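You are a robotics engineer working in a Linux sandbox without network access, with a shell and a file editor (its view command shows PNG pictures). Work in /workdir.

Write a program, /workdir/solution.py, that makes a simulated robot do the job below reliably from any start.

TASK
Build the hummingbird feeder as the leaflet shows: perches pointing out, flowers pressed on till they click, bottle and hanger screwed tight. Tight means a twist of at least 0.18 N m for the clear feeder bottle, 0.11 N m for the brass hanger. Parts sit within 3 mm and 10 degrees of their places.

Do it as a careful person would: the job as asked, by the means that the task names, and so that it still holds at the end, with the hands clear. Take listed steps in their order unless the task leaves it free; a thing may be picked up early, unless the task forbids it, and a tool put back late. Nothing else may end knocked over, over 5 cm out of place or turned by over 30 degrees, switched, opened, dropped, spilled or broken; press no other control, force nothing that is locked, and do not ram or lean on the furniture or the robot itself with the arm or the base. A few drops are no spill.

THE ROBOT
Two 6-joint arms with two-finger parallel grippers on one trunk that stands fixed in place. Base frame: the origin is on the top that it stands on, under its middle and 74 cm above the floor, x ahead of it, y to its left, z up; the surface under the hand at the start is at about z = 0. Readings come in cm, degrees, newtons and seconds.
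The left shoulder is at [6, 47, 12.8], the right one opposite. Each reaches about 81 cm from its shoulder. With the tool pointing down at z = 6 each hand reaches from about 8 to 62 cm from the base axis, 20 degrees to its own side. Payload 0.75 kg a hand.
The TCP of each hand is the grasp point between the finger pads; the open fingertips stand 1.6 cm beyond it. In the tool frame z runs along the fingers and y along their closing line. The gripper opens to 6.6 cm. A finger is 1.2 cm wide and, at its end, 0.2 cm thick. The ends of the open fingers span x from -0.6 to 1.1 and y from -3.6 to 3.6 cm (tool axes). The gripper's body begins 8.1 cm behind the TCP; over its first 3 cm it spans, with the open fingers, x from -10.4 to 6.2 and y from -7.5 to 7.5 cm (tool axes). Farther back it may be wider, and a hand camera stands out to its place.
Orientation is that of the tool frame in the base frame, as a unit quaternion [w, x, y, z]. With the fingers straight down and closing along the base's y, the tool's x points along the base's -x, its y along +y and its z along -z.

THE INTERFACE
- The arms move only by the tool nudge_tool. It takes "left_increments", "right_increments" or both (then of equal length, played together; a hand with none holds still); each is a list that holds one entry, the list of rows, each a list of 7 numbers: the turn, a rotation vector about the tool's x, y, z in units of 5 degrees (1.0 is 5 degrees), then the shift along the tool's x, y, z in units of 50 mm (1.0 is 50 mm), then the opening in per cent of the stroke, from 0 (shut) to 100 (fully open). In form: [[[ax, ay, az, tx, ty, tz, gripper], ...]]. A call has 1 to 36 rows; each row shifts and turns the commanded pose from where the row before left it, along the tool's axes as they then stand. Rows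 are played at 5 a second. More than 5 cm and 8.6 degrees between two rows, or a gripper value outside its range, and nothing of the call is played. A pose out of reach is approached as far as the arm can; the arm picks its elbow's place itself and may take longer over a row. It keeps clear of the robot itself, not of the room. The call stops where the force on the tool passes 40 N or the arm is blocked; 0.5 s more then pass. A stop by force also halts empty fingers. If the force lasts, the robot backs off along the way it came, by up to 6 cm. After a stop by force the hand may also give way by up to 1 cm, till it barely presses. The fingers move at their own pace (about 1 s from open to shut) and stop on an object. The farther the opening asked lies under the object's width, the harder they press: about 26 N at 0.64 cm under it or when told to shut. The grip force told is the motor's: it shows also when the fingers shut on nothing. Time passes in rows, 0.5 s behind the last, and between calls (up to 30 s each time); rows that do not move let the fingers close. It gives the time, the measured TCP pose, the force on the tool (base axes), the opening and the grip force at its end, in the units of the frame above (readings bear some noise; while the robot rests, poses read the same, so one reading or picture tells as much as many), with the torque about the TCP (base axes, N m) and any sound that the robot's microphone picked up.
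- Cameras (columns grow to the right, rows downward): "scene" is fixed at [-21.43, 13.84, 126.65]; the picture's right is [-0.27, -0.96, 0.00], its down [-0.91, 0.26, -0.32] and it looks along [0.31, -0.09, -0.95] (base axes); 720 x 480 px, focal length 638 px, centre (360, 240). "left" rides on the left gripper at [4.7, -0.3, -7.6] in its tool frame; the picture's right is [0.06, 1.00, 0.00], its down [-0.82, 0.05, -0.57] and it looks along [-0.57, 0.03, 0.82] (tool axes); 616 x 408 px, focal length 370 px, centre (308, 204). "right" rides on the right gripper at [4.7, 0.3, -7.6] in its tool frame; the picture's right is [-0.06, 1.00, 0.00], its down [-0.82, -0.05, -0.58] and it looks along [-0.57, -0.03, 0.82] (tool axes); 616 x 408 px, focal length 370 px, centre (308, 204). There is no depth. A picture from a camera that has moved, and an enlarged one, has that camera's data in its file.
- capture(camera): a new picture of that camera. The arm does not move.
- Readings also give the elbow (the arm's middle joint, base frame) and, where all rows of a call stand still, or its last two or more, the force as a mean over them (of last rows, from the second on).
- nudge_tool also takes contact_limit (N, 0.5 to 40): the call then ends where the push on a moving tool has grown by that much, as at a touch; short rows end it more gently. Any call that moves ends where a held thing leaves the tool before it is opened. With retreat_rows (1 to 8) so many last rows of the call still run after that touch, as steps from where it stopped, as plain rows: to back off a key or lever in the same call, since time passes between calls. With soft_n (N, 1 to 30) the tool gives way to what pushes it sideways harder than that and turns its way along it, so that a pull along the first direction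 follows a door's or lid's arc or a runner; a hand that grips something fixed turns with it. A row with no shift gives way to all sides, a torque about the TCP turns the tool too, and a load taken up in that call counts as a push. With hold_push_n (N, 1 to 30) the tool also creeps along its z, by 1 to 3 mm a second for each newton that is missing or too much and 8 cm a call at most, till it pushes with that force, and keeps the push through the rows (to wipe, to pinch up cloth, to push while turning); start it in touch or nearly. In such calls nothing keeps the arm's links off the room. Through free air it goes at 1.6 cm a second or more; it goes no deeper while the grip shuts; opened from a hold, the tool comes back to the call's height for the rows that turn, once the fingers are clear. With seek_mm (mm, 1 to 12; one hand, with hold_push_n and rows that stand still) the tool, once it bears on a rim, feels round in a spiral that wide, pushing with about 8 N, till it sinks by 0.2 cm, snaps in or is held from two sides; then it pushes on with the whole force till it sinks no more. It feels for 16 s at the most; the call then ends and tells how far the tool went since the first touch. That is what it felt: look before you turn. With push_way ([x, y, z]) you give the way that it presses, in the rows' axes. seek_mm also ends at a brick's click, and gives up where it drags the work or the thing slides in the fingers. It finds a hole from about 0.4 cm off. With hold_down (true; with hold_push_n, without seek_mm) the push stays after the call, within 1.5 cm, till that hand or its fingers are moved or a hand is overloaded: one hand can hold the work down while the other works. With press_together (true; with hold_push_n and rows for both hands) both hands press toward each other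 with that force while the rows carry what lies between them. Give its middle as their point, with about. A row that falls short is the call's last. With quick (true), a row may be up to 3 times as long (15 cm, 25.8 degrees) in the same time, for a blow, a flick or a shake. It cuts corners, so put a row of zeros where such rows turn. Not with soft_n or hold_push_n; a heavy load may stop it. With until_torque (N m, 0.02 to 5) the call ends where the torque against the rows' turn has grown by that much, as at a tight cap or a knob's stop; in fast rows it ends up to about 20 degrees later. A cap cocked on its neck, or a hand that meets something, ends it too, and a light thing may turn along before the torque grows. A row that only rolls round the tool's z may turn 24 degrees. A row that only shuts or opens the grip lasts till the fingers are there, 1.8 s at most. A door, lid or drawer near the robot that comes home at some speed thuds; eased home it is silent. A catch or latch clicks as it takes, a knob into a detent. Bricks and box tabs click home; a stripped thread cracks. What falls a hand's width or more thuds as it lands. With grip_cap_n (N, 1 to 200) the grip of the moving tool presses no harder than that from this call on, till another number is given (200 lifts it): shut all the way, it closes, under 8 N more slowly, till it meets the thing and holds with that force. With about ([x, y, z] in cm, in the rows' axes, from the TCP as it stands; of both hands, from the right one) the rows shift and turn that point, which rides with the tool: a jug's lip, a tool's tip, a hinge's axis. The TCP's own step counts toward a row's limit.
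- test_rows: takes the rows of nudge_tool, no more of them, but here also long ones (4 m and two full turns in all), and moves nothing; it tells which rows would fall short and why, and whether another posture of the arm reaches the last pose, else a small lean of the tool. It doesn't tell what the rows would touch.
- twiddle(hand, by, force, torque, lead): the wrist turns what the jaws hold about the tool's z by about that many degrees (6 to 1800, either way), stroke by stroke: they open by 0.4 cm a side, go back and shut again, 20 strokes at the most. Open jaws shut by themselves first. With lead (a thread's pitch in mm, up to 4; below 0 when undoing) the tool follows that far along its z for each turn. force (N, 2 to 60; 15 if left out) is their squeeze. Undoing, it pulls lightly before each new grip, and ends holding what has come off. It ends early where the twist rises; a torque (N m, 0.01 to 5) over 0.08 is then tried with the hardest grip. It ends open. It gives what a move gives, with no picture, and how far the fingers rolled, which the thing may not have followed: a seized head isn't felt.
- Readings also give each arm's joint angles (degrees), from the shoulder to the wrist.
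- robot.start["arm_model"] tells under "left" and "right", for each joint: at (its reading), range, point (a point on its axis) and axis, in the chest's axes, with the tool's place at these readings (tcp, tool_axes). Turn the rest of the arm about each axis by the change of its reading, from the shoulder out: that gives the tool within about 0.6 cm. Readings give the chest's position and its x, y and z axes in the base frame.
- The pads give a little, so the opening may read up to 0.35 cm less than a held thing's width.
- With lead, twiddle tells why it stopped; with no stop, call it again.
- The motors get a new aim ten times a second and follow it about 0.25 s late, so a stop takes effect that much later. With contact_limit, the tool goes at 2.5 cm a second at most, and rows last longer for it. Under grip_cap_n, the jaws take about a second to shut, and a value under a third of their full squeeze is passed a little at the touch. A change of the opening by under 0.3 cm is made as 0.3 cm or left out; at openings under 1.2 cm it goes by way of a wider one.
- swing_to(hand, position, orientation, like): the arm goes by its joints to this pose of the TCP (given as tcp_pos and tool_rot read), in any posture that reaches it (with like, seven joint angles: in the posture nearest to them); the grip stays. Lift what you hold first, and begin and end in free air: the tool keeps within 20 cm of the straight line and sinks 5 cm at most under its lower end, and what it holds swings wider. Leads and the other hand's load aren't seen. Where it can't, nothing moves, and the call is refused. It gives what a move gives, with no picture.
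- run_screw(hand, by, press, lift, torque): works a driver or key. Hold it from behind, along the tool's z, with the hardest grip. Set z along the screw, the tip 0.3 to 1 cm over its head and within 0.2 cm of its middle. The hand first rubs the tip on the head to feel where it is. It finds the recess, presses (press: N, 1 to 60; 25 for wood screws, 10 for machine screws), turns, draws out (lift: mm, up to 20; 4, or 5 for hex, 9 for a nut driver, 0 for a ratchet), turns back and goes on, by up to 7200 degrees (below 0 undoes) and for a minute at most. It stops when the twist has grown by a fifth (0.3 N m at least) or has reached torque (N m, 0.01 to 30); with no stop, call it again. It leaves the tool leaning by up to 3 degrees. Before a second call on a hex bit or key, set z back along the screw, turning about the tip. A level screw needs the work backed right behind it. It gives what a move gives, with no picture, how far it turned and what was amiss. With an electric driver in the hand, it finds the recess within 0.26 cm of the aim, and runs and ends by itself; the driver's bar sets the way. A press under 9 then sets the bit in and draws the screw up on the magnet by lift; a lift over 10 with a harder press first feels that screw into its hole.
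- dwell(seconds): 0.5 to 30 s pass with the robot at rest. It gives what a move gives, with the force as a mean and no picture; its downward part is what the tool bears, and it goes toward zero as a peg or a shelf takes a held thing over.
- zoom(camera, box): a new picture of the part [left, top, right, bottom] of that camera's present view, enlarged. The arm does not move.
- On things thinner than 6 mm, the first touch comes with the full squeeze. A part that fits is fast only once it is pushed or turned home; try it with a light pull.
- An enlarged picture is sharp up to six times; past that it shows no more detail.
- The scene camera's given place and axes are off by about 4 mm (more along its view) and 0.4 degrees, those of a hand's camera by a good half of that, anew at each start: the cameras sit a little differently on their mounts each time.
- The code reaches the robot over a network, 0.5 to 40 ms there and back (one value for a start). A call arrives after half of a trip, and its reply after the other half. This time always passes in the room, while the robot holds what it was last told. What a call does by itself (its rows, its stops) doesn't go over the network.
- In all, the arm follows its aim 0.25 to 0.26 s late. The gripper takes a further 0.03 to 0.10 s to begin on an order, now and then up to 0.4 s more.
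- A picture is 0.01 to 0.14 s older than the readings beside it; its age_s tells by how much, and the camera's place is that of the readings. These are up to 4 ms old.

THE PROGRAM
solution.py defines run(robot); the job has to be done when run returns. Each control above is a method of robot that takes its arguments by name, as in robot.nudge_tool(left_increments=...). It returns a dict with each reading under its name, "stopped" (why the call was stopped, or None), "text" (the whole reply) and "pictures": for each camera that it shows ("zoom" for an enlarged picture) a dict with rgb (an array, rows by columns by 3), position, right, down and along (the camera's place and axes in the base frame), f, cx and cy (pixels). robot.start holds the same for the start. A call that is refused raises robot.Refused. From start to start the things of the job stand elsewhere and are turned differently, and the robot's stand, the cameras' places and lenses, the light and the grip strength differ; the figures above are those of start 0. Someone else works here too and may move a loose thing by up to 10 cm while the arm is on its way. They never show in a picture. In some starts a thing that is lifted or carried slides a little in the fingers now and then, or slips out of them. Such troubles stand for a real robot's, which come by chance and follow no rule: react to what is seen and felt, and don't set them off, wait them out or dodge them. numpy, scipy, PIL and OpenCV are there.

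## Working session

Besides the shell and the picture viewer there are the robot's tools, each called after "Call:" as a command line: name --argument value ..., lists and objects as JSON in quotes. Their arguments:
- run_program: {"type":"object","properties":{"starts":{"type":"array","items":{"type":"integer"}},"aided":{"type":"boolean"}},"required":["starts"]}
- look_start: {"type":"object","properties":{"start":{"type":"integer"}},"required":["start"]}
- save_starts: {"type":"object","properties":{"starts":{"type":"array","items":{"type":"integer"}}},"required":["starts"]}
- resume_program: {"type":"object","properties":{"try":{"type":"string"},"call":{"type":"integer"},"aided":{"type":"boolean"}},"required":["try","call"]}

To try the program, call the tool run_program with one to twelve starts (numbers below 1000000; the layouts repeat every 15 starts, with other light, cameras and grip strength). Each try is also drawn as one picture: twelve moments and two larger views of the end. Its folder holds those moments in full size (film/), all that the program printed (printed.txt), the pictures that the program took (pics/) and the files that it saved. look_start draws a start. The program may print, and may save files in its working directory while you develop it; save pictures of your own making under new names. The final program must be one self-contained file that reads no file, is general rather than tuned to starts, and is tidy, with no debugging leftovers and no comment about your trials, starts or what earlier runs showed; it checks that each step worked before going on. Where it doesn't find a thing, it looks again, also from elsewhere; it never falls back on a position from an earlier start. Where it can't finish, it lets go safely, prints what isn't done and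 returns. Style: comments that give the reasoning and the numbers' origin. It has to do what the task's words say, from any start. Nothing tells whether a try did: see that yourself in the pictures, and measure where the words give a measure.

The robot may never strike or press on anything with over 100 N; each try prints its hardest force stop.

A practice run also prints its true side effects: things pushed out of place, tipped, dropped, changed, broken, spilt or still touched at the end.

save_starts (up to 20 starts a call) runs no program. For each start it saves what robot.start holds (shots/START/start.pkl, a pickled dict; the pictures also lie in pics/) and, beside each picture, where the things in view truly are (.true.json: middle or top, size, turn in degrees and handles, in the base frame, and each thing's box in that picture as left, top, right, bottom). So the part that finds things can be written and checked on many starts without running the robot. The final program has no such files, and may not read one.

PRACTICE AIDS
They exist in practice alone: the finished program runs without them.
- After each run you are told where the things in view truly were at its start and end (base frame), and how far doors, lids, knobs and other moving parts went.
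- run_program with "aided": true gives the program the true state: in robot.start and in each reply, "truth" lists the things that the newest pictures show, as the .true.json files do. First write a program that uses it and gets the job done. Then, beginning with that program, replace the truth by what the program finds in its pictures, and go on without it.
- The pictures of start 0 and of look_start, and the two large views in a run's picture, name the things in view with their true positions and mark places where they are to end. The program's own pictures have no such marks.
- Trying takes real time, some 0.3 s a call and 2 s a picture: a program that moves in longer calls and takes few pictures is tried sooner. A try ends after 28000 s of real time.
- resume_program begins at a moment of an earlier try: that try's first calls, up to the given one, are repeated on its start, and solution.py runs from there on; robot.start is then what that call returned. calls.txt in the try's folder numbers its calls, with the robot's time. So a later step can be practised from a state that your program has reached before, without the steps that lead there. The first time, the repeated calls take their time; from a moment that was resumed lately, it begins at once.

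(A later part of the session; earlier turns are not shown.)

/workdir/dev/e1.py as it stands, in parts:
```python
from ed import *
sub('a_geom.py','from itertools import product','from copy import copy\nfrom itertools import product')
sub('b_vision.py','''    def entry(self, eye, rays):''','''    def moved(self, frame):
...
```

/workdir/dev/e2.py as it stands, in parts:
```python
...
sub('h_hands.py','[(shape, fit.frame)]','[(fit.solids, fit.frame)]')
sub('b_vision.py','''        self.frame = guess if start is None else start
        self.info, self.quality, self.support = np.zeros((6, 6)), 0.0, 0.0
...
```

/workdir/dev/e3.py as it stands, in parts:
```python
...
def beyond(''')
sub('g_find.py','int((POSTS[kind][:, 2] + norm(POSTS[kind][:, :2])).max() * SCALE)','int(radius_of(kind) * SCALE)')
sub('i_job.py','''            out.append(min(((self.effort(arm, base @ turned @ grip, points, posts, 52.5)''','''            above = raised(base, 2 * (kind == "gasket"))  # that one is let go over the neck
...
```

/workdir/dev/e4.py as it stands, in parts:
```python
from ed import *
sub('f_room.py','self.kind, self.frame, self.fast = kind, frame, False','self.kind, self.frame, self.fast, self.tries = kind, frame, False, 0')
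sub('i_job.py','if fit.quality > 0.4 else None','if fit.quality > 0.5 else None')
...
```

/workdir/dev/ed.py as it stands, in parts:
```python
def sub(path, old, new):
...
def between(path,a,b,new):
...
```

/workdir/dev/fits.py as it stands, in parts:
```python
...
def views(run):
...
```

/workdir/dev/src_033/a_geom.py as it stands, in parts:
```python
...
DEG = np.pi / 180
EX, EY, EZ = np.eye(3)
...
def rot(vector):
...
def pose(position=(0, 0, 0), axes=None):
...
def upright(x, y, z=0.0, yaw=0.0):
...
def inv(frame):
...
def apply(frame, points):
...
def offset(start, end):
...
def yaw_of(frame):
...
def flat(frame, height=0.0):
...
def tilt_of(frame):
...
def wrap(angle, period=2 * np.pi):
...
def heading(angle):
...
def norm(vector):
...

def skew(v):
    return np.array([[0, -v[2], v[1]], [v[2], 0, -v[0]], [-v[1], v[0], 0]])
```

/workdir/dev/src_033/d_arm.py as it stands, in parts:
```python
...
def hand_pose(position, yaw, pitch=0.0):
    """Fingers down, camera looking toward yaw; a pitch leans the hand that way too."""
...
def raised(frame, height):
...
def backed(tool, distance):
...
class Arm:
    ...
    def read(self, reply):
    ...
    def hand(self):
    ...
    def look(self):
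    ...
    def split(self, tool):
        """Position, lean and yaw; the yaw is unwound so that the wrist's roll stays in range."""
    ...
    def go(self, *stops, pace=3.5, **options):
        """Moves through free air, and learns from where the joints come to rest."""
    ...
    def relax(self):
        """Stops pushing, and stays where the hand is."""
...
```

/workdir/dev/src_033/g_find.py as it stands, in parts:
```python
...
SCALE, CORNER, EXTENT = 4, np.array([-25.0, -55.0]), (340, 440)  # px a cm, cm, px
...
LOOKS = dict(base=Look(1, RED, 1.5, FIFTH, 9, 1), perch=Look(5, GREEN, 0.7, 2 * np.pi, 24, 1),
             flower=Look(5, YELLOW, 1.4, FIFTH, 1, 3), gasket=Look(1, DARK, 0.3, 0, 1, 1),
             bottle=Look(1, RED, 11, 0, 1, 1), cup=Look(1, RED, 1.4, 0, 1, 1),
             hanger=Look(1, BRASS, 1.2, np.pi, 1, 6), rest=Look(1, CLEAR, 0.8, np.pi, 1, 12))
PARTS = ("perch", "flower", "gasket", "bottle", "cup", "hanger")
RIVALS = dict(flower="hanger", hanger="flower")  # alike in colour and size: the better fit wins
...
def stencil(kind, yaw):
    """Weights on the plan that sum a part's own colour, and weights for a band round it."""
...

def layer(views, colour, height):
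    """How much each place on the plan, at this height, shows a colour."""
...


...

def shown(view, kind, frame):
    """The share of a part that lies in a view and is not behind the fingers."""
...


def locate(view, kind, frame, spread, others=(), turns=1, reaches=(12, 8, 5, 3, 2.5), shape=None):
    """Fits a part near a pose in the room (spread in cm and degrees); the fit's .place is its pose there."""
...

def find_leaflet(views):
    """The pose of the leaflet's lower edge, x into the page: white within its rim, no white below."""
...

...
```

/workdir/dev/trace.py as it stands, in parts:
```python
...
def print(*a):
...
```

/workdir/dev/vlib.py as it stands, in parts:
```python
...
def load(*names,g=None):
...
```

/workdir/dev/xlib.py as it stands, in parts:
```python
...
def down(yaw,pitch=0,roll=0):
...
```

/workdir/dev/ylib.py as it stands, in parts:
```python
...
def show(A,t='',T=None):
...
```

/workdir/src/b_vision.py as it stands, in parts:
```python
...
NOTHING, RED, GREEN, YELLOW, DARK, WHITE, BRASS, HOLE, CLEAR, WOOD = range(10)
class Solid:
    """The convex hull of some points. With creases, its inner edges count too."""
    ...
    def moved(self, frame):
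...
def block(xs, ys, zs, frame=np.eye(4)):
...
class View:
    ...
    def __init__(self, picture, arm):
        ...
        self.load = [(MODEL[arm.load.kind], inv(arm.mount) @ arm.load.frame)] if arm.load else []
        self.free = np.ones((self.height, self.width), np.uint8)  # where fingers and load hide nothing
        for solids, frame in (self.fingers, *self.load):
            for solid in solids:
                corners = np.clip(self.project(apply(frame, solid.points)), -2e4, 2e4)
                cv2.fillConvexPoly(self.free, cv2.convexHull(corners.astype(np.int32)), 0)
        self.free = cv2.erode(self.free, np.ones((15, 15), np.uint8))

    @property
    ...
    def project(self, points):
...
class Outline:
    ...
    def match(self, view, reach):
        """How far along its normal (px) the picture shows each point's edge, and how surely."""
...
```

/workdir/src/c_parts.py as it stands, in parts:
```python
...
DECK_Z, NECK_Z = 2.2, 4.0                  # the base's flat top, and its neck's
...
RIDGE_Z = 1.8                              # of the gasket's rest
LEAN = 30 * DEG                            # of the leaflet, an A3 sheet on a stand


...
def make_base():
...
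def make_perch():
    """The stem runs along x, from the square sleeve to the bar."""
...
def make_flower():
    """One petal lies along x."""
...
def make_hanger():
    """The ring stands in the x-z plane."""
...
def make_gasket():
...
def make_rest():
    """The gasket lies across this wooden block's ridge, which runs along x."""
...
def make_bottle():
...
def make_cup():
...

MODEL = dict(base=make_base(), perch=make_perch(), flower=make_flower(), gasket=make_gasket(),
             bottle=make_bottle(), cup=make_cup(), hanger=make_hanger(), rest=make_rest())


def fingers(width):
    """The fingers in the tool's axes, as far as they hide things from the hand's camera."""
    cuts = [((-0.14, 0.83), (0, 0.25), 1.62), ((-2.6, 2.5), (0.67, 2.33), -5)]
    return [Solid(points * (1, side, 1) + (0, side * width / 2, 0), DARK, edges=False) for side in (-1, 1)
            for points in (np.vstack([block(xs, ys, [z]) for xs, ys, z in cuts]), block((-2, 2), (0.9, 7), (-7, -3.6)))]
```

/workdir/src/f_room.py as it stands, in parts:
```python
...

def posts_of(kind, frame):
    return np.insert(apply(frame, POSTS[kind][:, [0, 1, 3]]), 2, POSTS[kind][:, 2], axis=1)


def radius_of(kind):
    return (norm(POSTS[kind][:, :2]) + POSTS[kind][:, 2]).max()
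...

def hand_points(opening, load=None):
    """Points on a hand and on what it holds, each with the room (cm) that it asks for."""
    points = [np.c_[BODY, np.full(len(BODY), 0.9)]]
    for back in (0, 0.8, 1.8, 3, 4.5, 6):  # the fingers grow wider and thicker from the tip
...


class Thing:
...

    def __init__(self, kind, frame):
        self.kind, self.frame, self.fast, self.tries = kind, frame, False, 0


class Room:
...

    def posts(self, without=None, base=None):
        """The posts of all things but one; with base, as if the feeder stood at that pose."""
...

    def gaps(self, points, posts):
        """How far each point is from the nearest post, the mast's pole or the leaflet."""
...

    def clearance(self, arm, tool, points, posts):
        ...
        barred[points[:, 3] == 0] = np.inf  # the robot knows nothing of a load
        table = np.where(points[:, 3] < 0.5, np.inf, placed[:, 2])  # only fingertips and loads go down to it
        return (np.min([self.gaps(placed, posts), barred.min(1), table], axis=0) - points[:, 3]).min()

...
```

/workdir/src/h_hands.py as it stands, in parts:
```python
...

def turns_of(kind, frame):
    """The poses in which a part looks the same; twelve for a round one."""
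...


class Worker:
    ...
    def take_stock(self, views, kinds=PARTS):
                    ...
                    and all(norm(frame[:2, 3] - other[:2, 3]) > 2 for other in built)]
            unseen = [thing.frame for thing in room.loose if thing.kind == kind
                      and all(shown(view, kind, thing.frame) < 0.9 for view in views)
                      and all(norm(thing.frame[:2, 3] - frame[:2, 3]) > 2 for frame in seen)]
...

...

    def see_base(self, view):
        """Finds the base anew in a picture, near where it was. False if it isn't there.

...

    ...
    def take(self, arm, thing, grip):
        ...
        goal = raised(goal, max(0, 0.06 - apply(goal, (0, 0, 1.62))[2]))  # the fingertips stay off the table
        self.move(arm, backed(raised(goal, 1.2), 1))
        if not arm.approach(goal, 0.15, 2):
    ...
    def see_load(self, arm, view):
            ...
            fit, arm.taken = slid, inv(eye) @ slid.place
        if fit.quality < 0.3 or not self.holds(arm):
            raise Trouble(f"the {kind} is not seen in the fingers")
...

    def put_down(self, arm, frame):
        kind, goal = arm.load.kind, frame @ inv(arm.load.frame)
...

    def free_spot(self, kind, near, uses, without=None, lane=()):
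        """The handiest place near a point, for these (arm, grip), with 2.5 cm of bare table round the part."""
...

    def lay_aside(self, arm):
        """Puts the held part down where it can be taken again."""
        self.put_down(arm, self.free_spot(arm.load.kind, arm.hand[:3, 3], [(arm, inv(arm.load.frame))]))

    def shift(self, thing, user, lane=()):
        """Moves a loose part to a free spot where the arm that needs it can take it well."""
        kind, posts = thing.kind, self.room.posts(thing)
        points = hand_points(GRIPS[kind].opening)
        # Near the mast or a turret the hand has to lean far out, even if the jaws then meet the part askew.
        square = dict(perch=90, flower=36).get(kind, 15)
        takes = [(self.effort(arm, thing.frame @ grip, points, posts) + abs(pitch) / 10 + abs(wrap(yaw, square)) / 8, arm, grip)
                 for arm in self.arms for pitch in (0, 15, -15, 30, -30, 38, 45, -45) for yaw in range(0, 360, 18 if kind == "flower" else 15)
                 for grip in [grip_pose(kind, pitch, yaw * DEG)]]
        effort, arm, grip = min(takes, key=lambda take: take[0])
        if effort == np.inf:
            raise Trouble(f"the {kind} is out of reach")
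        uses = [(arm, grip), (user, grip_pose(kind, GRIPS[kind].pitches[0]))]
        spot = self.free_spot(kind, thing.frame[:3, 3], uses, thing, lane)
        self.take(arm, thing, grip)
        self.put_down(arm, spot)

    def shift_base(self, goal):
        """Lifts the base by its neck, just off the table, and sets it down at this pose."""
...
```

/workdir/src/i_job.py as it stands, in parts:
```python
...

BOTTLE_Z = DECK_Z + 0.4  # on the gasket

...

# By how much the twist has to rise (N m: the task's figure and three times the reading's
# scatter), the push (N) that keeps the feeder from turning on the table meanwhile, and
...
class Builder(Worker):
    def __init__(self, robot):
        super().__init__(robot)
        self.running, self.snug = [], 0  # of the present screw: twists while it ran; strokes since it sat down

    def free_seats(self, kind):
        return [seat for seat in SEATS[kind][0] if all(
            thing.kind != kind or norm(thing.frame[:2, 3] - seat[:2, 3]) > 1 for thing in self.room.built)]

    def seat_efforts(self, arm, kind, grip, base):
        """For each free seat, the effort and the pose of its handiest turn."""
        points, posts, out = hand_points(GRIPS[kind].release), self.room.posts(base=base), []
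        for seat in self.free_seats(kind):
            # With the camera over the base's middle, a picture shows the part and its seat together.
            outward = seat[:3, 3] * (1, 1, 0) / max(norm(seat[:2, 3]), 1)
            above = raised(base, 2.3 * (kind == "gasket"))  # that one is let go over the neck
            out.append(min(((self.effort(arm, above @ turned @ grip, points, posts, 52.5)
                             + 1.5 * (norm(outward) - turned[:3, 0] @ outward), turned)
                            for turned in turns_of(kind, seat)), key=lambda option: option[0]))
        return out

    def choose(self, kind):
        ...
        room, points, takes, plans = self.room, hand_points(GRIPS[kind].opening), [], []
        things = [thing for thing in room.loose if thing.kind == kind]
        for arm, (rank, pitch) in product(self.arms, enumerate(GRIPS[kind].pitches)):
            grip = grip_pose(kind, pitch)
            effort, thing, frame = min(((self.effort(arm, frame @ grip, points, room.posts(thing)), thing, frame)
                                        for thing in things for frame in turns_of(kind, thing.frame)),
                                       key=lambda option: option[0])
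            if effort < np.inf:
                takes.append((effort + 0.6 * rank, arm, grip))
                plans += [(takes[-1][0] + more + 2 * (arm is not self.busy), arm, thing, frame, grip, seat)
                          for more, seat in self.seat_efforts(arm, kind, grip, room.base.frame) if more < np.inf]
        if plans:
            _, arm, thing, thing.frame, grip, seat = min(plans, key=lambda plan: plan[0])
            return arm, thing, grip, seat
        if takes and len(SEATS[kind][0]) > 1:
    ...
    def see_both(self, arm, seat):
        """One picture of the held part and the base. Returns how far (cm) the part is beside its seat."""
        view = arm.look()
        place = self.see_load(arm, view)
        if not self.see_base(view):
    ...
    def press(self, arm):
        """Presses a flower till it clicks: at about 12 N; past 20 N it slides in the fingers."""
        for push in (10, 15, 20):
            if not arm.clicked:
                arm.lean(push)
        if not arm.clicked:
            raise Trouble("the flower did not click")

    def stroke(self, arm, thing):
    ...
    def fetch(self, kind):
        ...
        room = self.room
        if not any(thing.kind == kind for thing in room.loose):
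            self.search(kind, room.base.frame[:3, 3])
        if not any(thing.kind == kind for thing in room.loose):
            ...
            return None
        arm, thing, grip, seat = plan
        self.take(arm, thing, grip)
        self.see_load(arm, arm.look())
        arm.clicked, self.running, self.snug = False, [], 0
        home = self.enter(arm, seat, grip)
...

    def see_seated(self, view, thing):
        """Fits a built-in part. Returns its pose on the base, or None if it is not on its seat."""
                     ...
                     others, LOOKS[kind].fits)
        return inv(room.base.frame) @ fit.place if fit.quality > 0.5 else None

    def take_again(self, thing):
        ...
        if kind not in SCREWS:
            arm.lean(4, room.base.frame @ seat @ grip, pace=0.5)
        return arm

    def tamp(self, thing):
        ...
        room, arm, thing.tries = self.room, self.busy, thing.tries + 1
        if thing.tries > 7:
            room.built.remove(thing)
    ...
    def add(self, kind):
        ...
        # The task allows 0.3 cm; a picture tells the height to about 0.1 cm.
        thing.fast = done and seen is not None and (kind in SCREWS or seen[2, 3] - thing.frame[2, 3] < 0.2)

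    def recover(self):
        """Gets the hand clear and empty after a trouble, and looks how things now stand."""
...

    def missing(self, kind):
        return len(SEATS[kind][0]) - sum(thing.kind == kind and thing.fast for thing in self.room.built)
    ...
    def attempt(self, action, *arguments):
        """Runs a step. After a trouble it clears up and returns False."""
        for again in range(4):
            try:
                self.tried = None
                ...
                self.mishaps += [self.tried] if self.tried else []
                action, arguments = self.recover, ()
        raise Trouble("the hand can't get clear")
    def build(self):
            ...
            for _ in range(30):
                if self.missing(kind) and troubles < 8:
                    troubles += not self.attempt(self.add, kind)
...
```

Call:
run_program --starts '[13,28]' --aided true

```text
start 13: the program ran to its end; ended at 436 s after 226 calls; force stops 0; side effects: none; picture: runs/035_start13/film.png
truly, at the start (base frame, cm): feeder base middle [14.4, 5.9, 2.0], turned -89.0 degrees; green perch middle [27.1, 17.0, 0.8], turned -89.0 degrees; green perch middle [26.8, 34.3, 0.8], turned -72.0 degrees; clear feeder bottle middle [18.3, -7.9, 7.1], turned -91.0 degrees
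truly, at the end (base frame, cm): feeder base middle [20.7, 1.5, 2.0], turned -89.0 degrees; green perch middle [16.9, 20.7, 0.8], turned -99.0 degrees; green perch middle [26.8, 34.3, 0.8], turned -72.0 degrees; black gasket middle [21.5, 1.0, 3.6], turned 161.0 degrees; clear feeder bottle middle [20.0, -15.7, 7.1], turned -46.0 degrees
['[-0.0 -0.0 4.5/1] 2.4/0+', '2.4/0 2.4/0+', '3.5/40 3.6/41 3.6/40 3.6/40']
226 Not built in: 5 x perch, 5 x flower, 1 x gasket, 1 x bottle, 1 x cup, 1 x hanger.

start 28: the program ran to its end; ended at 640 s after 395 calls; force stops 0; side effects: none; picture: runs/035_start28/film.png
truly, at the start (base frame, cm): feeder base middle [14.4, 5.9, 2.0], turned -89.0 degrees; green perch middle [27.1, 17.0, 0.8], turned -89.0 degrees; green perch middle [26.8, 34.3, 0.8], turned -72.0 degrees; red ant guard cup middle [13.9, -26.6, 1.0], turned -78.0 degrees; clear feeder bottle middle [18.3, -7.9, 7.1], turned -91.0 degrees; brass hanger middle [-1.9, -24.4, 2.1], turned -129.0 degrees; leaflet middle [45.4, 3.5, 13.3], turned -100.0 degrees
truly, at the end (base frame, cm): feeder base middle [20.1, 2.5, 2.0], turned -90.0 degrees; black gasket middle [9.8, 13.9, 0.2], turned 74.0 degrees; red ant guard cup middle [13.9, -26.6, 1.0], turned -78.0 degrees; clear feeder bottle middle [20.1, -15.5, 7.1], turned -47.0 degrees; brass hanger middle [-1.9, -24.4, 2.1], turned -129.0 degrees
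['[0.1 -0.0 4.4/1] 3.4/23 2.4/0+', '[-0.1 -0.0 4.5/0] 3.3/20 2.4/0+', '3.3/18 2.4/0+', '[-0.1 0.1 4.4/0] 3.5/28 2.4/0+', '[-0.0 0.1 4.5/0] 2.4/0+', '[-0.0 -0.0 4.6/1] 2.4/0+', '[0.1 -0.0 4.5/1] 2.4/0+']
395 Not built in: 5 x perch, 5 x flower, 1 x gasket, 1 x bottle, 1 x cup, 1 x hanger.
```

```bash
cd /workdir; grep -n "ADD" runs/035_start13/trace.txt; awk '$1>=118 && $1<=200' runs/035_start13/trace.txt | cut -c1-170
```

```text
78:70 ADD gasket cpu 49
109:98 ADD gasket cpu 52
124:136 ADD gasket cpu 62
137:158 ADD gasket cpu 63
151:194 ADD gasket cpu 76
158:203 ADD gasket cpu 76
165:214 ADD gasket cpu 77
133    find perch (17.9 30.3) (27.1 18.1) (17.2 21.8) (18.0 36.9) (26.4 35.3)
133    find flower (7.4 20.5) (-0.1 25.4) (2.3 9.9) (7.7 26.4) (3.5 33.4)
133    find gasket (21.2 1.4 up)
133    find bottle (19.9 -15.8)
133    find cup (13.8 -26.6)
133    find hanger (-2.0 -24.5)
134    travel left p[22.   2.9 13.2] e[ 2.4  1.  -4.3] F[-5.1  9.4 -1.8] w6.59 yaw 30
136 ADD gasket cpu 62
137    travel left p[21.3  1.9 10.3] e[1.4 0.1 0.2] F[-2.6  8.2  0.1] w2.45 yaw 37
138       fit base q0.89 [ 1.3 -1.6  0.6 -0.   0.   0. ]
142     approach x3 p[21.4  1.9  6.6] e[ 0.2  0.4 -0.4] F[ 0.5 -0.4  3.5] w2.45
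143     lean 3 p[21.4  1.9  4.3] e[ 0.   0.3 -0.7] F[-0.1   0.84  6.42] w2.45
146       fit base q0.89 [-0.3  0.4  0.5 -0.   0.  -0.1]
146       fit gasket q0.91 [ 0.2 -0.8 -0.4 -0.   0.  -0. ]
150     approach x2 p[21.3  1.9  3.9] e[-0.9  0.8 -0.2] F[-0.9  4.9  3.4] w4.36
151     grip 3.2 w 3.6 29.3
153    !! stopped in row 7 (left hand): the held thing left the tool; the commanded pose is now the measured one stopped in row 7 (left hand): the held thing left the too
155    travel left p[10.1 13.4  2.5] e[ 0.8 -2.3  2.8] F[ 0.2 -1.8  3.1] w2.66 yaw -90
156     grip 4.4 w 4.36 0.2
158    find gasket 
158 ADD gasket cpu 63
158 SEARCH gasket [21.09  1.66  0.05]
159    travel left p[18.7  2.5 25.1] e[-1.   1.3 -0.9] F[-1.9  9.3 -5.1] w6.59 yaw -210
160    find gasket 
161    travel left p[18.8  1.  25.1] e[ 1.3 -1.4 -0.7] F[-2.  14.1 -6.4] w6.59 yaw -180
162    find gasket 
163    travel left p[30.  47.  29.7] e[ 0.3  0.1 -3. ] F[-4.9 -0.6 -5.8] w6.59 yaw 0
191    find perch (17.9 36.9) (17.9 30.3) (17.2 21.8) (27.1 18.1) (26.4 35.3)
191    find flower (2.3 9.9) (-0.1 25.4) (7.4 20.5) (7.7 26.4) (3.5 33.5)
191    find gasket 
191    find bottle (19.9 -15.8)
191    find cup (13.8 -26.6)
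191    find hanger (-2.0 -24.5)
192    travel left p[21.1  2.5 13.9] e[-8.3 -2.5  2.6] F[-4.6 10.3 -2.3] w6.59 yaw 30
194 ADD gasket cpu 76
195    travel left p[21.5  1.7 10.5] e[ 1.2 -1.2  1.7] F[-3.7 11.2 -0.9] w2.45 yaw 37
196       fit base q0.83 [ 0.4  1.   0.5 -0.   0.   0. ]
198     approach x1 p[21.3  2.   6.6] e[-0.  -0.1 -0.2] F[ 0.7 -0.1  3.5] w2.45
199     lean 3 p[21.3  1.8  4.8] e[-0.1 -2.1  4.5] F[ 1.55 -3.02 15.1 ] w2.38
```

```bash
cd /workdir; cat dev/seatstat.py; python3 - <<'E'
import re,glob,collections,numpy as np
D=collections.defaultdict(list)
for f in sorted(glob.glob('runs/03[13]_*/trace.txt')):
    kind=None;L=open(f).read().split('\n')
    for i,l in enumerate(L):
        m=re.match(r'\d+ ADD (\w+)',l)
        if m: kind=m[1]
        m=re.search(r'lean (4|10|15|20) p\[.*?\] e\[(.*?)\]',l)
        if m and kind in('perch','flower','cup'):
            nxt=L[i+1]+L[i+2]
            if m[1]=='4' and 'lean 4' in nxt: continue
            D[kind,m[1]].append(float(m[2].split()[2]))
for k,v in D.items(): print(k,len(v),np.percentile(v,[0,5,25,50,75,95,100]).round(1), sorted(v)[-5:])
E
```

```text
import re,glob,sys,numpy as np,collections
np.set_printoptions(precision=2,suppress=True)
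S=collections.defaultdict(list)
for f in sum((glob.glob('/workdir/runs/%s*/trace.txt'%r) for r in sys.argv[1:]),[]):
    L=open(f).read().split('\n');by=collections.defaultdict(list)
    for l in L:
        m=re.match(r'(\d+) +fit (\w+) q([\d.]+) \[(.*)\]',l)
        if m: by[m[1]].append((m[2],float(m[3]),*map(float,m[4].split())))
    for n,v in by.items():
        if v[0][0].startswith(('base','feeder')) and not v[-1][0].startswith(('base','feeder','rest')):
            S[v[-1][0]].append(max((x for x in v if x[0]==v[-1][0]),key=lambda x:x[1])[1:])
for k,v in S.items():
    v=np.array(v);print(k,len(v),'q',np.percentile(v[:,0],[0,5,50]),'xy',np.percentile(np.hypot(v[:,1],v[:,2]),[50,95,100]),'z',np.percentile(v[:,3],[0,5,50,95,100]),'yaw',np.percentile(abs(v[:,6]),[50,95,100]))
('perch', '4') 73 [-5.6 -2.3 -0.6 -0.2  0.4  0.7  6.2] [0.7, 0.8, 1.0, 1.9, 6.2]
('flower', '4') 104 [-0.2  0.4  0.9  1.4  1.9  3.4  4.4] [3.4, 3.8, 4.1, 4.1, 4.4]
('flower', '10') 70 [-0.6  0.   0.4  0.9  1.3  1.8  2.3] [1.7, 1.8, 1.8, 1.9, 2.3]
('flower', '15') 59 [-1.1 -0.4 -0.1  0.3  0.7  1.   1.5] [1.0, 1.0, 1.1, 1.3, 1.5]
('flower', '20') 16 [-0.9 -0.8 -0.2 -0.1  0.2  0.2  0.4] [0.2, 0.2, 0.2, 0.2, 0.4]
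('cup', '4') 9 [-2.4 -2.2 -2.  -1.1  0.3  4.4  4.5] [-1.1, -0.1, 0.3, 4.2, 4.5]
```

```bash
cd /workdir; for f in runs/03[13]_*/trace.txt; do awk '/ADD cup/{p=1} /ADD hanger/{p=0} p' $f | grep -E "lean|fit cup|PRINT" | tail -4 | cut -c1-110 | sed "s|^|${f:5:12} |"; done | grep -B2 -A2 -E "lean 4.* 4\.[0-9]\]" ; echo; grep -h -B8 -A6 -E "lean 4 .* -5\.6\]" runs/03[13]_*/trace.txt | cut -c1-120; python3 dev/seatstat.py 031 033
```

```text
031_start4/t 506       fit cup q0.74 [-0.   0.   1.8  0.1  0.5  0. ]
031_start4/t 507     lean 0 p[18.1  0.3 18.4] e[ 0.3 -0.1  0.8] F[ 3. 16.  3.] w5.18
031_start4/t 508     lean 4 p[18.1  0.2 16.3] e[ 0.5 -0.7  4.5] F[1.41 7.89 3.02] w5.18
031_start4/t 512       fit cup q0.85 [-0.  -0.1 -3.   0.2  0.1 -0. ]
031_start5/t 490       fit cup q0.76 [-0.3 -0.1  1.7  0.3  0.7  0. ]
031_start5/t 491     lean 0 p[17.1  3.9 18.3] e[ 0.3  0.4 -1.1] F[ 4.6 22.9  5.1] w5.26
031_start5/t 492     lean 4 p[17.2  3.8 16.4] e[ 0.7 -0.5  4.2] F[-0.36 -0.48 -0.65] w5.26
031_start5/t 496       fit cup q0.97 [ 0.2 -0.1 -1.2  0.2  0.3  0. ]
031_start8/t 509       fit cup q0.69 [-0.1 -0.   0.1 -0.1  0.6 -0. ]

88    travel left p[16.4  6.4 23. ] e[-0.3 -1.2 -3.2] F[-1.8  8.7 -5.2] w6.58 yaw 90
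89       fit base q0.90 [-0.2  0.  -0.2 -0.  -0.  -0.4]
89 ADD perch cpu 39
90    travel left p[14.9 15.9  7.9] e[-0.9 -0.4  3.3] F[ 2.2 -9.3 -1.2] w2.79 yaw 100
91       fit base q0.56 [ 0.4 -0.4  0.  -0.  -0.   0.6]
91       fit perch q0.51 [-2.3 -0.4 -4.2  0.1  0.1  1.6]
94     approach x2 p[15.3 14.3  2.5] e[ 0.2  0.4 -0.4] F[ 0.8 -1.9  3.9] w2.79
95     grip 0 w 1.71 32.9
96     lean 4 p[15.1 14.6  2.4] e[-1.8  3.3 -5.6] F[ 0.34 -0.01 -1.37] w1.71
98     grip 2.8 w 2.81 0.0
100       fit base q0.54 [-0.2  3.8  0.  -0.  -0.   0.1]
100       fit base q0.48 [-0.2  3.9  0.  -0.  -0.   0.4]
100       fit base q0.60 [-0.   0.  -0.  -0.  -0.   0.1]
100       fit perch q0.61 [-3.6 -0.5 -3.9  0.2 -0.1 -0.7]
100 ADD perch cpu 39
perch 74 q [0.49 0.69 0.82] xy [0.61 1.14 3.63] z [-4.7  -3.14 -1.2   0.3   0.8 ] yaw [0.3  0.83 1.7 ]
flower 122 q [0.82 0.89 0.94] xy [0.54 1.   1.08] z [-0.6  -0.29  1.35  2.5   2.7 ] yaw [0.4  1.39 6.8 ]
gasket 64 q [0.   0.01 0.02] xy [0.26 1.53 2.7 ] z [-6.9  -0.9   0.25  3.39  6.3 ] yaw [0. 0. 0.]
bottle 71 q [0.1  0.21 0.81] xy [0.22 0.67 1.02] z [-4.1  -1.65  2.7   6.05  6.7 ] yaw [0. 0. 0.]
cup 9 q [0.84 0.84 0.86] xy [0.67 1.07 1.13] z [-3.   -2.72 -2.   -1.36 -1.2 ] yaw [0. 0. 0.]
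hanger 149 q [0.49 0.59 0.69] xy [0.41 0.95 1.34] z [-0.5   0.08  1.6   3.26  3.8 ] yaw [ 2.2  31.92 46.3 ]
```

```bash
cd /workdir
cp -r src dev/src_035; cd dev; python3 - <<'E'
from ed import *
# ---- vision: masks
sub('b_vision.py','''        self.free = np.ones((self.height, self.width), np.uint8)  # where fingers and load hide nothing
        for solids, frame in (self.fingers, *self.load):
            for solid in solids:
                corners = np.clip(self.project(apply(frame, solid.points)), -2e4, 2e4)
                cv2.fillConvexPoly(self.free, cv2.convexHull(corners.astype(np.int32)), 0)
        self.free = cv2.erode(self.free, np.ones((15, 15), np.uint8))
''','''        self.free = self.beside([self.fingers, *self.load])

    def beside(self, bodies):
        """A mask of the pixels that lie at least 7 px off these (solids, pose in the camera)."""
        mask = np.ones((self.height, self.width), np.uint8)
        for solids, frame in bodies:
            for solid in solids:
                corners = np.clip(self.project(apply(frame, solid.points)), -2e4, 2e4)
                cv2.fillConvexPoly(mask, cv2.convexHull(corners.astype(np.int32)), 0)
        return cv2.erode(mask, np.ones((15, 15), np.uint8))
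''')
sub('a_geom.py','''

def skew(v):
    return np.array([[0, -v[2], v[1]], [v[2], 0, -v[0]], [-v[1], v[0], 0]])
''','')
sub('c_parts.py','''MODEL = dict(base=make_base(), perch=make_perch(), flower=make_flower(), gasket=make_gasket(),
             bottle=make_bottle(), cup=make_cup(), hanger=make_hanger(), rest=make_rest())
''','''MODEL = dict(base=make_base(), perch=make_perch(), flower=make_flower(), gasket=make_gasket(),
             bottle=make_bottle(), cup=make_cup(), hanger=make_hanger(), rest=make_rest(),
             leaflet=[Solid(block((0, 0.5), (-21, 21), (0, 30), pose((0, 0, 0.8), rot((0, LEAN, 0)))), WHITE)])


def lowest(kind, frame):
    return min(apply(frame, solid.points)[:, 2].min() for solid in MODEL[kind])
''')
# ---- room
sub('f_room.py','''def posts_of(kind, frame):
''','''def posts_of(kind, frame):
    if tilt_of(frame) > 5 * DEG:
        solids = [solid.moved(frame) for solid in MODEL[kind]]
        return np.array([(*solid.middle[:2], solid.radius, solid.points[:, 2].max()) for solid in solids])
''')
sub('f_room.py','''    def __init__(self, kind, frame):
        self.kind, self.frame, self.fast, self.tries = kind, frame, False, 0
''','''    def __init__(self, kind, frame, astray=False):
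        self.kind, self.frame, self.astray, self.fast, self.tries = kind, frame, astray, False, 0
''')
between('f_room.py','    def posts(self','    def gaps','''    def placed(self, without=None, base=None):
        """The kind and pose of all things but one; with base, as if the feeder stood at that pose."""
        base = self.base.frame if base is None else base
        placed = [(self.base, base), *((thing, base @ thing.frame) for thing in self.built),
                  *((thing, thing.frame) for thing in (self.rest, *self.loose) if thing)]
        return [(thing.kind, frame) for thing, frame in placed if thing is not without]

    def posts(self, without=None, base=None):
        return np.vstack([FIXED, *(posts_of(kind, frame) for kind, frame in self.placed(without, base))])

    def around(self, point, without=None):
        """What may hide a part at this point, or be taken for it."""
        return [(kind, frame) for kind, frame in self.placed(without)
                if norm((frame[:3, 3] - point)[:2]) < radius_of(kind) + 8]

    def count(self, kind):
        return sum(thing.kind == kind for thing in self.loose + self.built)

    def free_seats(self, kind):
        return [seat for seat in SEATS[kind][0] if all(
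            thing.kind != kind or norm(thing.frame[:2, 3] - seat[:2, 3]) > 1 for thing in self.built)]

''')
sub('f_room.py','''        table = np.where(points[:, 3] < 0.5, np.inf, placed[:, 2])  # only fingertips and loads go down to it
''','''        table = placed[:, 2] + 1.5 * (points[:, 3] < 0.5)  # fingertips and loads go right down to it
''')
# ---- finding
between('g_find.py','def layer(','def shown(','''def layer(views, images, height):
    """What an image for each view shows on average at each place on the plan, at this height."""
    total, weight = np.zeros((2, *EXTENT[::-1]), np.float32)
    grid = np.array([[1 / SCALE, 0, CORNER[0]], [0, 1 / SCALE, CORNER[1]], [0, 0, height], [0, 0, 1]])
    for view, image in zip(views, images):
        warp = np.array([[view.f, 0, view.centre[0]], [0, view.f, view.centre[1]], [0, 0, 1]]) @ inv(view.camera)[:3] @ grid
        depth = warp[2, 0] * np.arange(EXTENT[0]) + warp[2, 1] * np.arange(EXTENT[1])[:, None] + warp[2, 2]
        like, free = (cv2.warpPerspective(np.float32(one), warp, EXTENT, flags=cv2.INTER_LINEAR | cv2.WARP_INVERSE_MAP)
                      for one in (image, view.free))
        free *= (depth > 4) * (depth < 70) * (30 / np.maximum(depth, 15)) ** 2  # near views count more
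        total, weight = total + like * free, weight + free
    return total / np.maximum(weight, 1e-6)


def peaks(scores, least, apart):
    """Up to nine places (x, y, which plan) that score best on a stack of plans, so many cm apart."""
    best, which, found = np.max(scores, axis=0), np.argmax(scores, axis=0), []
    while best.max() > least and len(found) < 9:
        row, column = np.unravel_index(best.argmax(), best.shape)
        found.append((*(CORNER + np.array([column, row]) / SCALE), which[row, column]))
        cv2.circle(best, (int(column), int(row)), int(apart * SCALE), 0, -1)
    return found


def candidates(views, kind, foot=0.0):
    """Poses at which the views show something like this part standing, the likeliest first."""
    _, colour, height, period, turns, _ = LOOKS[kind]
    like, white = (layer(views, [view.like(one) for view in views], foot + height) for one in (colour, WHITE))
    scores = []
    for yaw in np.arange(turns) * period / turns:
        own, band = stencil(kind, yaw)
        # White paper all round marks a drawing on the leaflet.
        scores.append(cv2.filter2D(like, -1, own - 0.7 * band) - cv2.filter2D(white, -1, 0.7 * band))
    return [upright(x, y, foot, turn * period / turns) for x, y, turn in peaks(scores, 0.22, radius_of(kind) + 0.5)]


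def blobs(views, kind, known, heights):
    """Points at which the views agree on a part's colour, apart from what the known things show."""
    colour, radius = LOOKS[kind].colour, POSTS[kind][0, 2]
    alike = (colour, LOOKS[RIVALS.get(kind, kind)].colour, WHITE, CLEAR)  # drawings, and what glass refracts
    known = [([solid for solid in MODEL[name] if solid.colour in alike], frame) for name, frame in known]
    images = [view.like(colour) * view.beside([(solids, inv(view.camera) @ frame) for solids, frame in known])
              for view in views]
    scores = [cv2.GaussianBlur(layer(views, images, z) ** 2, (0, 0), 0.7 * SCALE * radius) for z in heights]
    return [np.array([x, y, heights[level]]) for x, y, level in peaks(scores, 0.06, 2.5 * radius)]


''')
sub('g_find.py','''def find_leaflet(''','''def find_anyhow(views, kind, point, others):
    """The pose of a part that lies any way up, with its hub near a point, or None.

    Orientations 20 degrees apart are fitted roughly; the best of them then in all views in turn.
    """
    hub, rough = pose((0, 0, -MODEL[kind][0].middle[2])), []
    for tilt in np.arange(0, 91 if kind == "gasket" else 181, 20) * DEG:  # a ring is alike from both sides
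        for way, spin in product(np.linspace(0, 2 * np.pi, int(18 * np.sin(tilt)) + 1, endpoint=False),
                                 np.arange(0, LOOKS[kind].period + 0.01, 37 * DEG)):
            frame = pose(point, rot(tilt * heading(way)) @ rot(spin * EZ)) @ hub
            if lowest(kind, frame) > -2:
                view = views[len(rough) % len(views)]
                rough.append(locate(view, kind, frame, (0.5, 0.5, 0.5, 10, 10, 15), reaches=(20, 12, 7, 4)))
    best, found = 0.5, None
    for fit in sorted(rough, key=lambda fit: -fit.quality)[:24]:
        for size, reaches in ((0.3, (16, 10, 6, 3)), (0.1, (8, 5, 3, 2.5))):
            qualities = []
            for view in views:
                fit = locate(view, kind, fit.place, size * np.array([1, 1, 1, 20, 20, 20]), others, reaches=reaches)
                qualities.append(fit.quality)
        if np.mean(qualities) > best and lowest(kind, fit.place) > -0.5:
            best, found = np.mean(qualities), fit.place
    return found


def find_leaflet(''')
E
grep -n "self.count\|free_seats\|search(" ../src/*.py
```

```text
../src/f_room.py:98:    def free_seats(self, kind):
../src/h_hands.py:163:    def search(self, kind, near):
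../src/h_hands.py:170:            if self.count(kind) == LOOKS[kind].count:
../src/h_hands.py:221:            if self.count(kind) < LOOKS[kind].count:
../src/h_hands.py:222:                self.search(kind, thing.frame[:3, 3])
../src/i_job.py:28:    def free_seats(self, kind):
../src/i_job.py:35:        for seat in self.free_seats(kind):
../src/i_job.py:154:            self.search(kind, room.base.frame[:3, 3])
../src/i_job.py:156:            for thing in (Thing(kind, seat) for seat in self.free_seats(kind)):
../src/i_job.py:274:        if load and self.count(load.kind) < LOOKS[load.kind].count:
../src/i_job.py:275:            self.search(load.kind, near)
```

```bash
cd /workdir/dev; python3 - <<'E'
from ed import *
sub('f_room.py','placed[:, 2] + 1.5 * (points','placed[:, 2] + 0.6 * (points')
s=open('../src/i_job.py').read()
i=s.index('BOTTLE_Z = DECK_Z');j=s.index('# By how much the twist')
seats=s[i:j]
open('../src/i_job.py','w').write(s[:i]+s[j:])
sub('c_parts.py','''# of the leaflet, an A3 sheet on a stand
''','''# of the leaflet, an A3 sheet on a stand
'''+seats.replace('BOTTLE_Z = DECK_Z + 0.4  # on the gasket','BOTTLE_Z = DECK_Z + 0.4                    # on the gasket').rstrip('\n')+'\n')
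between('i_job.py','    def free_seats','    def seat_efforts','')
sub('i_job.py','for seat in self.free_seats(kind):\n            # With','for seat in self.room.free_seats(kind):\n            # With')

sub('h_hands.py','''def turns_of(''','''def any_grips(kind, frame):
    """Grips with level jaws for a part that lies any way up, each with how ill it fits; the best first.

    Near the mast or a turret the hand has to lean far out, even if the jaws then meet the part askew.
    """
    (point, (pad_x, pad_z)), square, grips = GRIPS[kind][:2], dict(perch=90, flower=36).get(kind, 0.1) * DEG, []
    for yaw, pitch in product(np.arange(0, 360, 6) * DEG, np.array([0, 15, -15, 30, -30, 38, -38, 45, -45]) * DEG):
        grip = inv(frame) @ hand_pose((0, 0, 0), yaw_of(frame) + yaw, pitch)
        turn, askew = np.arctan2(-grip[0, 1], grip[1, 1]), np.arcsin(abs(grip[2, 1]))
        grip[:3, 3] = rot(turn * EZ) @ point - grip[:3, :3] @ (pad_x, 0, pad_z)
        grips.append(((np.arccos(-np.clip(grip[2, 2], -1, 1)) + 1.25 * abs(wrap(turn, square)) + 3 * askew) / (10 * DEG), grip))
    return sorted(grips, key=lambda option: option[0])


def standing(kind, grip):
    """The pose, over the origin, in which a part held so is as upright as the hand's body allows."""
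    for angle in sorted(range(-180, 180, 2), key=abs):
        frame = pose(axes=rot(angle * DEG * grip[:3, 1]))
        frame[2, 3] = -lowest(kind, frame)
        tool = frame @ grip
        if -tool[2, 2] > np.cos(46 * DEG) and apply(tool, BODY)[:, 2].min() > 1:
            return frame
    raise Trouble(f"the {kind} can't be stood up")


def turns_of(''')

between('h_hands.py','    def count(self, kind)','    def see_base','''    def views_of(self, point, distance):
        """Pictures of a point from as many of three sides as the arms can get to."""
        sides = np.arange(12).reshape(3, 4)[:, :3] * 30 * DEG
        return [view for yaws in sides for view in [self.view_of(point, distance, yaws=yaws)] if view]

    def examine(self, kind, point, thing=None):
        """Finds out from near how a part lies at about this point; thing is the part, if it was seen standing."""
        room, views = self.room, self.views_of(point, 16 + POSTS[kind][:, 3].max())
        others = room.around(point, thing)
        near = blobs(views, kind, others, np.arange(max(0.4, point[2] - 3), point[2] + 4, 0.4))
        hub = next((blob for blob in near if norm((blob - point)[:2]) < 3.5), point)
        frame = find_anyhow(views, kind, hub, others) if views else None
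        if frame is None or any(name == kind and norm((other - frame)[:3, 3]) < 1 for name, other in others):
            return
        room.loose = [other for other in room.loose if other is not thing]
        # A gasket that hangs on the neck's chamfer leans by up to 30 degrees, and can be pushed down.
        play, lean = (0.4, 32) if kind == "gasket" else (0.2, 6)
        for seat in room.free_seats(kind):
            miss = offset(room.base.frame @ seat, frame)
            if (norm(miss[:2]) < play and abs(miss[2]) < 2 and tilt_of(frame) < lean * DEG
                    and (kind != "perch" or abs(miss[5]) < 10 * DEG)):
                return room.built.append(Thing(kind, seat))
        foot = RIDGE_Z * (kind == "gasket" and frame[2, 3] > 1)
        if tilt_of(frame) < 8 * DEG and abs(frame[2, 3] - foot) < 0.6:
            frame = flat(frame, foot)
        astray = frame[2, 2] < 1 - 1e-9 or norm((frame - room.base.frame)[:2, 3]) < FEEDER_R
        room.loose.append(Thing(kind, frame, astray))

    def search(self, kind, near):
        """Looks for a missing part round where it was last, then all over the table, then on its seats."""
        room, known = self.room, [thing.frame[:3, 3] for thing in self.room.loose]
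        seats = [(room.base.frame @ seat)[:3, 3] + EZ for seat in room.free_seats(kind)]
        for everywhere in (False, True):
            if everywhere and self.busy:
                self.park(self.busy)
            views = self.overview(aside=len(self.mishaps) % 3 * 3) if everywhere else self.views_of(near * (1, 1, 0), 34)
            self.take_stock(views, [kind])
            for thing in list(room.loose):  # upside down it may look much the same
                if all(norm(thing.frame[:3, 3] - point) > 1 for point in known):
                    self.examine(kind, thing.frame[:3, 3] + EZ, thing)
            leaflet = [] if room.leaflet is None else [("leaflet", room.leaflet)]
            points = blobs(views, kind, room.placed() + leaflet, [1, 2, 3.5, *(seat[2] for seat in seats[:1])])
            points = [point for point in points if everywhere or norm((point - near)[:2]) < 16][:3]
            for point in points + sorted(seats, key=lambda seat: norm(seat - near)) * everywhere:
                if room.count(kind) < LOOKS[kind].count:
                    self.examine(kind, point)
            if room.count(kind) == LOOKS[kind].count:
                return

''')
between('h_hands.py','        view = arm.look()\n        fit = locate(view, kind, thing.frame, (0.6','        self.move(arm, backed(raised(goal, 1.2), 1))','''        spread = (0.3, 0.3, 0.3, 3, 3, 3) if thing.astray else (0.6, 0.6, 0.08, 0.2, 0.2, 6 if LOOKS[kind].period else 0.01)
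        fit = locate(arm.look(), kind, thing.frame, spread, room.around(thing.frame[:3, 3], thing) if thing.astray else (),
                     reaches=(24, 16, 10, 6, 3, 2.5))
        if fit.quality < (0.4 if thing.astray else 0.55):
            room.loose.remove(thing)
            raise Trouble(f"the {kind} is no longer where it was")
        thing.frame = fit.place if thing.astray else flat(fit.place, fit.place[2, 3])
        goal = thing.frame @ grip
        goal = raised(goal, max(0, 0.06 - apply(goal, TIPS)[:, 2].min()))  # the fingertips stay off the table
''')
sub('f_room.py','''

def hand_points(''','''TIPS = block((-0.14, 0.81), [0], [1.62])


def hand_points(''')
between('h_hands.py','    def put_down','    def free_spot','''    def put_down(self, arm, spot):
        """Stands the held part on a spot. One that can't be turned that far at once is left to tip over there."""
        kind = arm.load.kind
        with suppress(Trouble):
            self.see_load(arm, arm.look())
        if not self.holds(arm, anyhow=True):
            raise Trouble(f"the {kind} has left the fingers")
        grip = inv(arm.load.frame)
        goal = spot @ standing(kind, grip) @ grip
        goal = raised(goal, max(0, 0.06 - apply(goal, TIPS)[:, 2].min()))
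        self.travel(arm, backed(goal, 3))
        self.move(arm, raised(goal, 0.3), pace=1)
        arm.lean(2, goal)
        frame = self.let_go(arm)
        fit = locate(arm.look(), kind, flat(frame), (0.4, 0.4, 0.08, 0.2, 0.2, 6), reaches=(24, 16, 10, 6, 3, 2.5))
        if fit.quality < 0.6 or tilt_of(frame) > 45 * DEG:
            raise Trouble(f"the {kind} does not stand yet")
        self.room.loose.append(Thing(kind, flat(fit.place)))

''')
between('h_hands.py','    def lay_aside','    def shift_base','''    def lay_aside(self, arm):
        """Puts the held part down where it can be taken again."""
        kind, grip = arm.load.kind, inv(arm.load.frame)
        self.put_down(arm, self.free_spot(kind, arm.hand[:3, 3], [(arm, standing(kind, grip) @ grip)]))

    def shift(self, thing, user, lane=()):
        """Stands a loose part on a free spot where the arm that needs it can take it well."""
        kind, posts = thing.kind, self.room.posts(thing)
        points, least, best = hand_points(GRIPS[kind].opening), np.inf, None
        for (cost, grip), arm in product(any_grips(kind, thing.frame), self.arms):
            cost += self.effort(arm, thing.frame @ grip, points, posts) if cost < least else 0
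            if cost < least:
                least, best = cost, (arm, grip)
        if best is None:
            raise Trouble(f"the {kind} is out of reach")
        arm, grip = best
        uses = [(arm, standing(kind, grip) @ grip), (user, grip_pose(kind, GRIPS[kind].pitches[0]))]
        spot = self.free_spot(kind, thing.frame[:3, 3], uses, thing, lane)
        self.take(arm, thing, grip)
        self.put_down(arm, spot)

''')
sub('h_hands.py','if fit.quality < 0.3 or not self.holds(arm):','if fit.quality < 0.2 or not self.holds(arm):')
sub('h_hands.py','''            unseen = [thing.frame for thing in room.loose if thing.kind == kind
''','''            unseen = [thing.frame for thing in room.loose if thing.kind == kind and not thing.astray
''')
# ---- job
between('i_job.py','        if not any(thing.kind == kind for thing in room.loose):\n            self.search','        arm, thing, grip, seat = plan','''        things = [thing for thing in room.loose if thing.kind == kind]
        if not things:
            self.search(kind, room.base.frame[:3, 3])
            if room.count(kind) + self.missing(kind) == LOOKS[kind].count:
                raise Trouble(f"no {kind} is to be found")
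            return None
        for thing in room.loose:
            if thing.astray:
                return self.shift(thing, self.nearest(room.base.frame[:3, 3]))
        plan = self.choose(kind)
        if plan is None:
            return None
''')
between('i_job.py','        arm.clicked, self.running','    def see_seated','''        self.running, self.snug = [], 0
        for either in self.arms:
            either.clicked = False
        home = self.enter(arm, seat, grip)
        if kind in ("perch", "flower", "cup"):
            self.slide_home(arm, home)
        room.built.append(Thing(kind, seat))
        return arm

    def slide_home(self, arm, home):
        """Slides a part down its peg. A flower stops up to 0.3 cm short, on its catch."""
        for push in (4, 9):
            if arm.lean(push, home, pace=0.5) and arm.hand[2, 3] - home[2, 3] < 0.4:
                return
        raise Trouble(f"the {arm.load.kind} sticks on its way down")

''')
sub('i_job.py','''        for push in (10, 15, 20):
            if not arm.clicked:
                arm.lean(push)
        if not arm.clicked:
            raise Trouble("the flower did not click")
''','''        pushes = [10, 15, 20]
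        while not any(either.clicked for either in self.arms):
            if not pushes:
                raise Trouble("the flower did not click")
            arm.lean(pushes.pop(0))
''')
sub('i_job.py','''        return inv(room.base.frame) @ fit.place if fit.quality > 0.5 else None
''','''        seen = inv(room.base.frame) @ fit.place
        # A part on its peg is seen within 0.12 cm of it. The hanger's thin, shiny ring shows poorly.
        good = fit.quality > (0.4 if kind == "hanger" else 0.5) and norm((seen - thing.frame)[:2, 3]) < 0.18
        return seen if good else None
''')
sub('i_job.py','''            arm.lean(4, room.base.frame @ seat @ grip, pace=0.5)
''','''            self.slide_home(arm, room.base.frame @ seat @ grip)
''')
sub('i_job.py','''(kind in SCREWS or seen[2, 3] - thing.frame[2, 3] < 0.2)''','''(kind in (*SCREWS, "flower") or seen[2, 3] - thing.frame[2, 3] < 0.2)''')
sub('i_job.py','if thing.tries > 7:','if thing.tries > 3:')
between('i_job.py','    def recover','    def missing','''    def recover(self, counts):
        """Gets the hand clear and empty after a trouble, and looks for what has gone missing since."""
        arm, room = self.busy, self.room
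        if arm is None:
            return
        seated = bool(room.built) and not room.built[-1].fast
        arm.relax()
        if self.holds(arm, anyhow=True) and not seated:
            arm.go(raised(arm.hand, 3), pace=1.5)
            with suppress(Trouble):
                self.refind_base()
            self.lay_aside(arm)
        near = arm.hand[:3, 3]
        arm.grip(GRIPS[arm.load.kind].release if arm.load else arm.opening)
        arm.load = None
        arm.go(backed(arm.hand, 5), pace=2)
        self.refind_base()
        for kind in PARTS:
            if room.count(kind) < counts[kind]:
                self.search(kind, near)

''')
sub('i_job.py','''        for again in range(4):
''','''        counts = {kind: self.room.count(kind) for kind in PARTS}
        for again in range(4):
''')
sub('i_job.py','action, arguments = self.recover, ()','action, arguments = self.recover, (counts,)')
sub('i_job.py','troubles < 8','troubles < 12')
E
cd ..; dev/mk.sh
```

```text
(no output)
```

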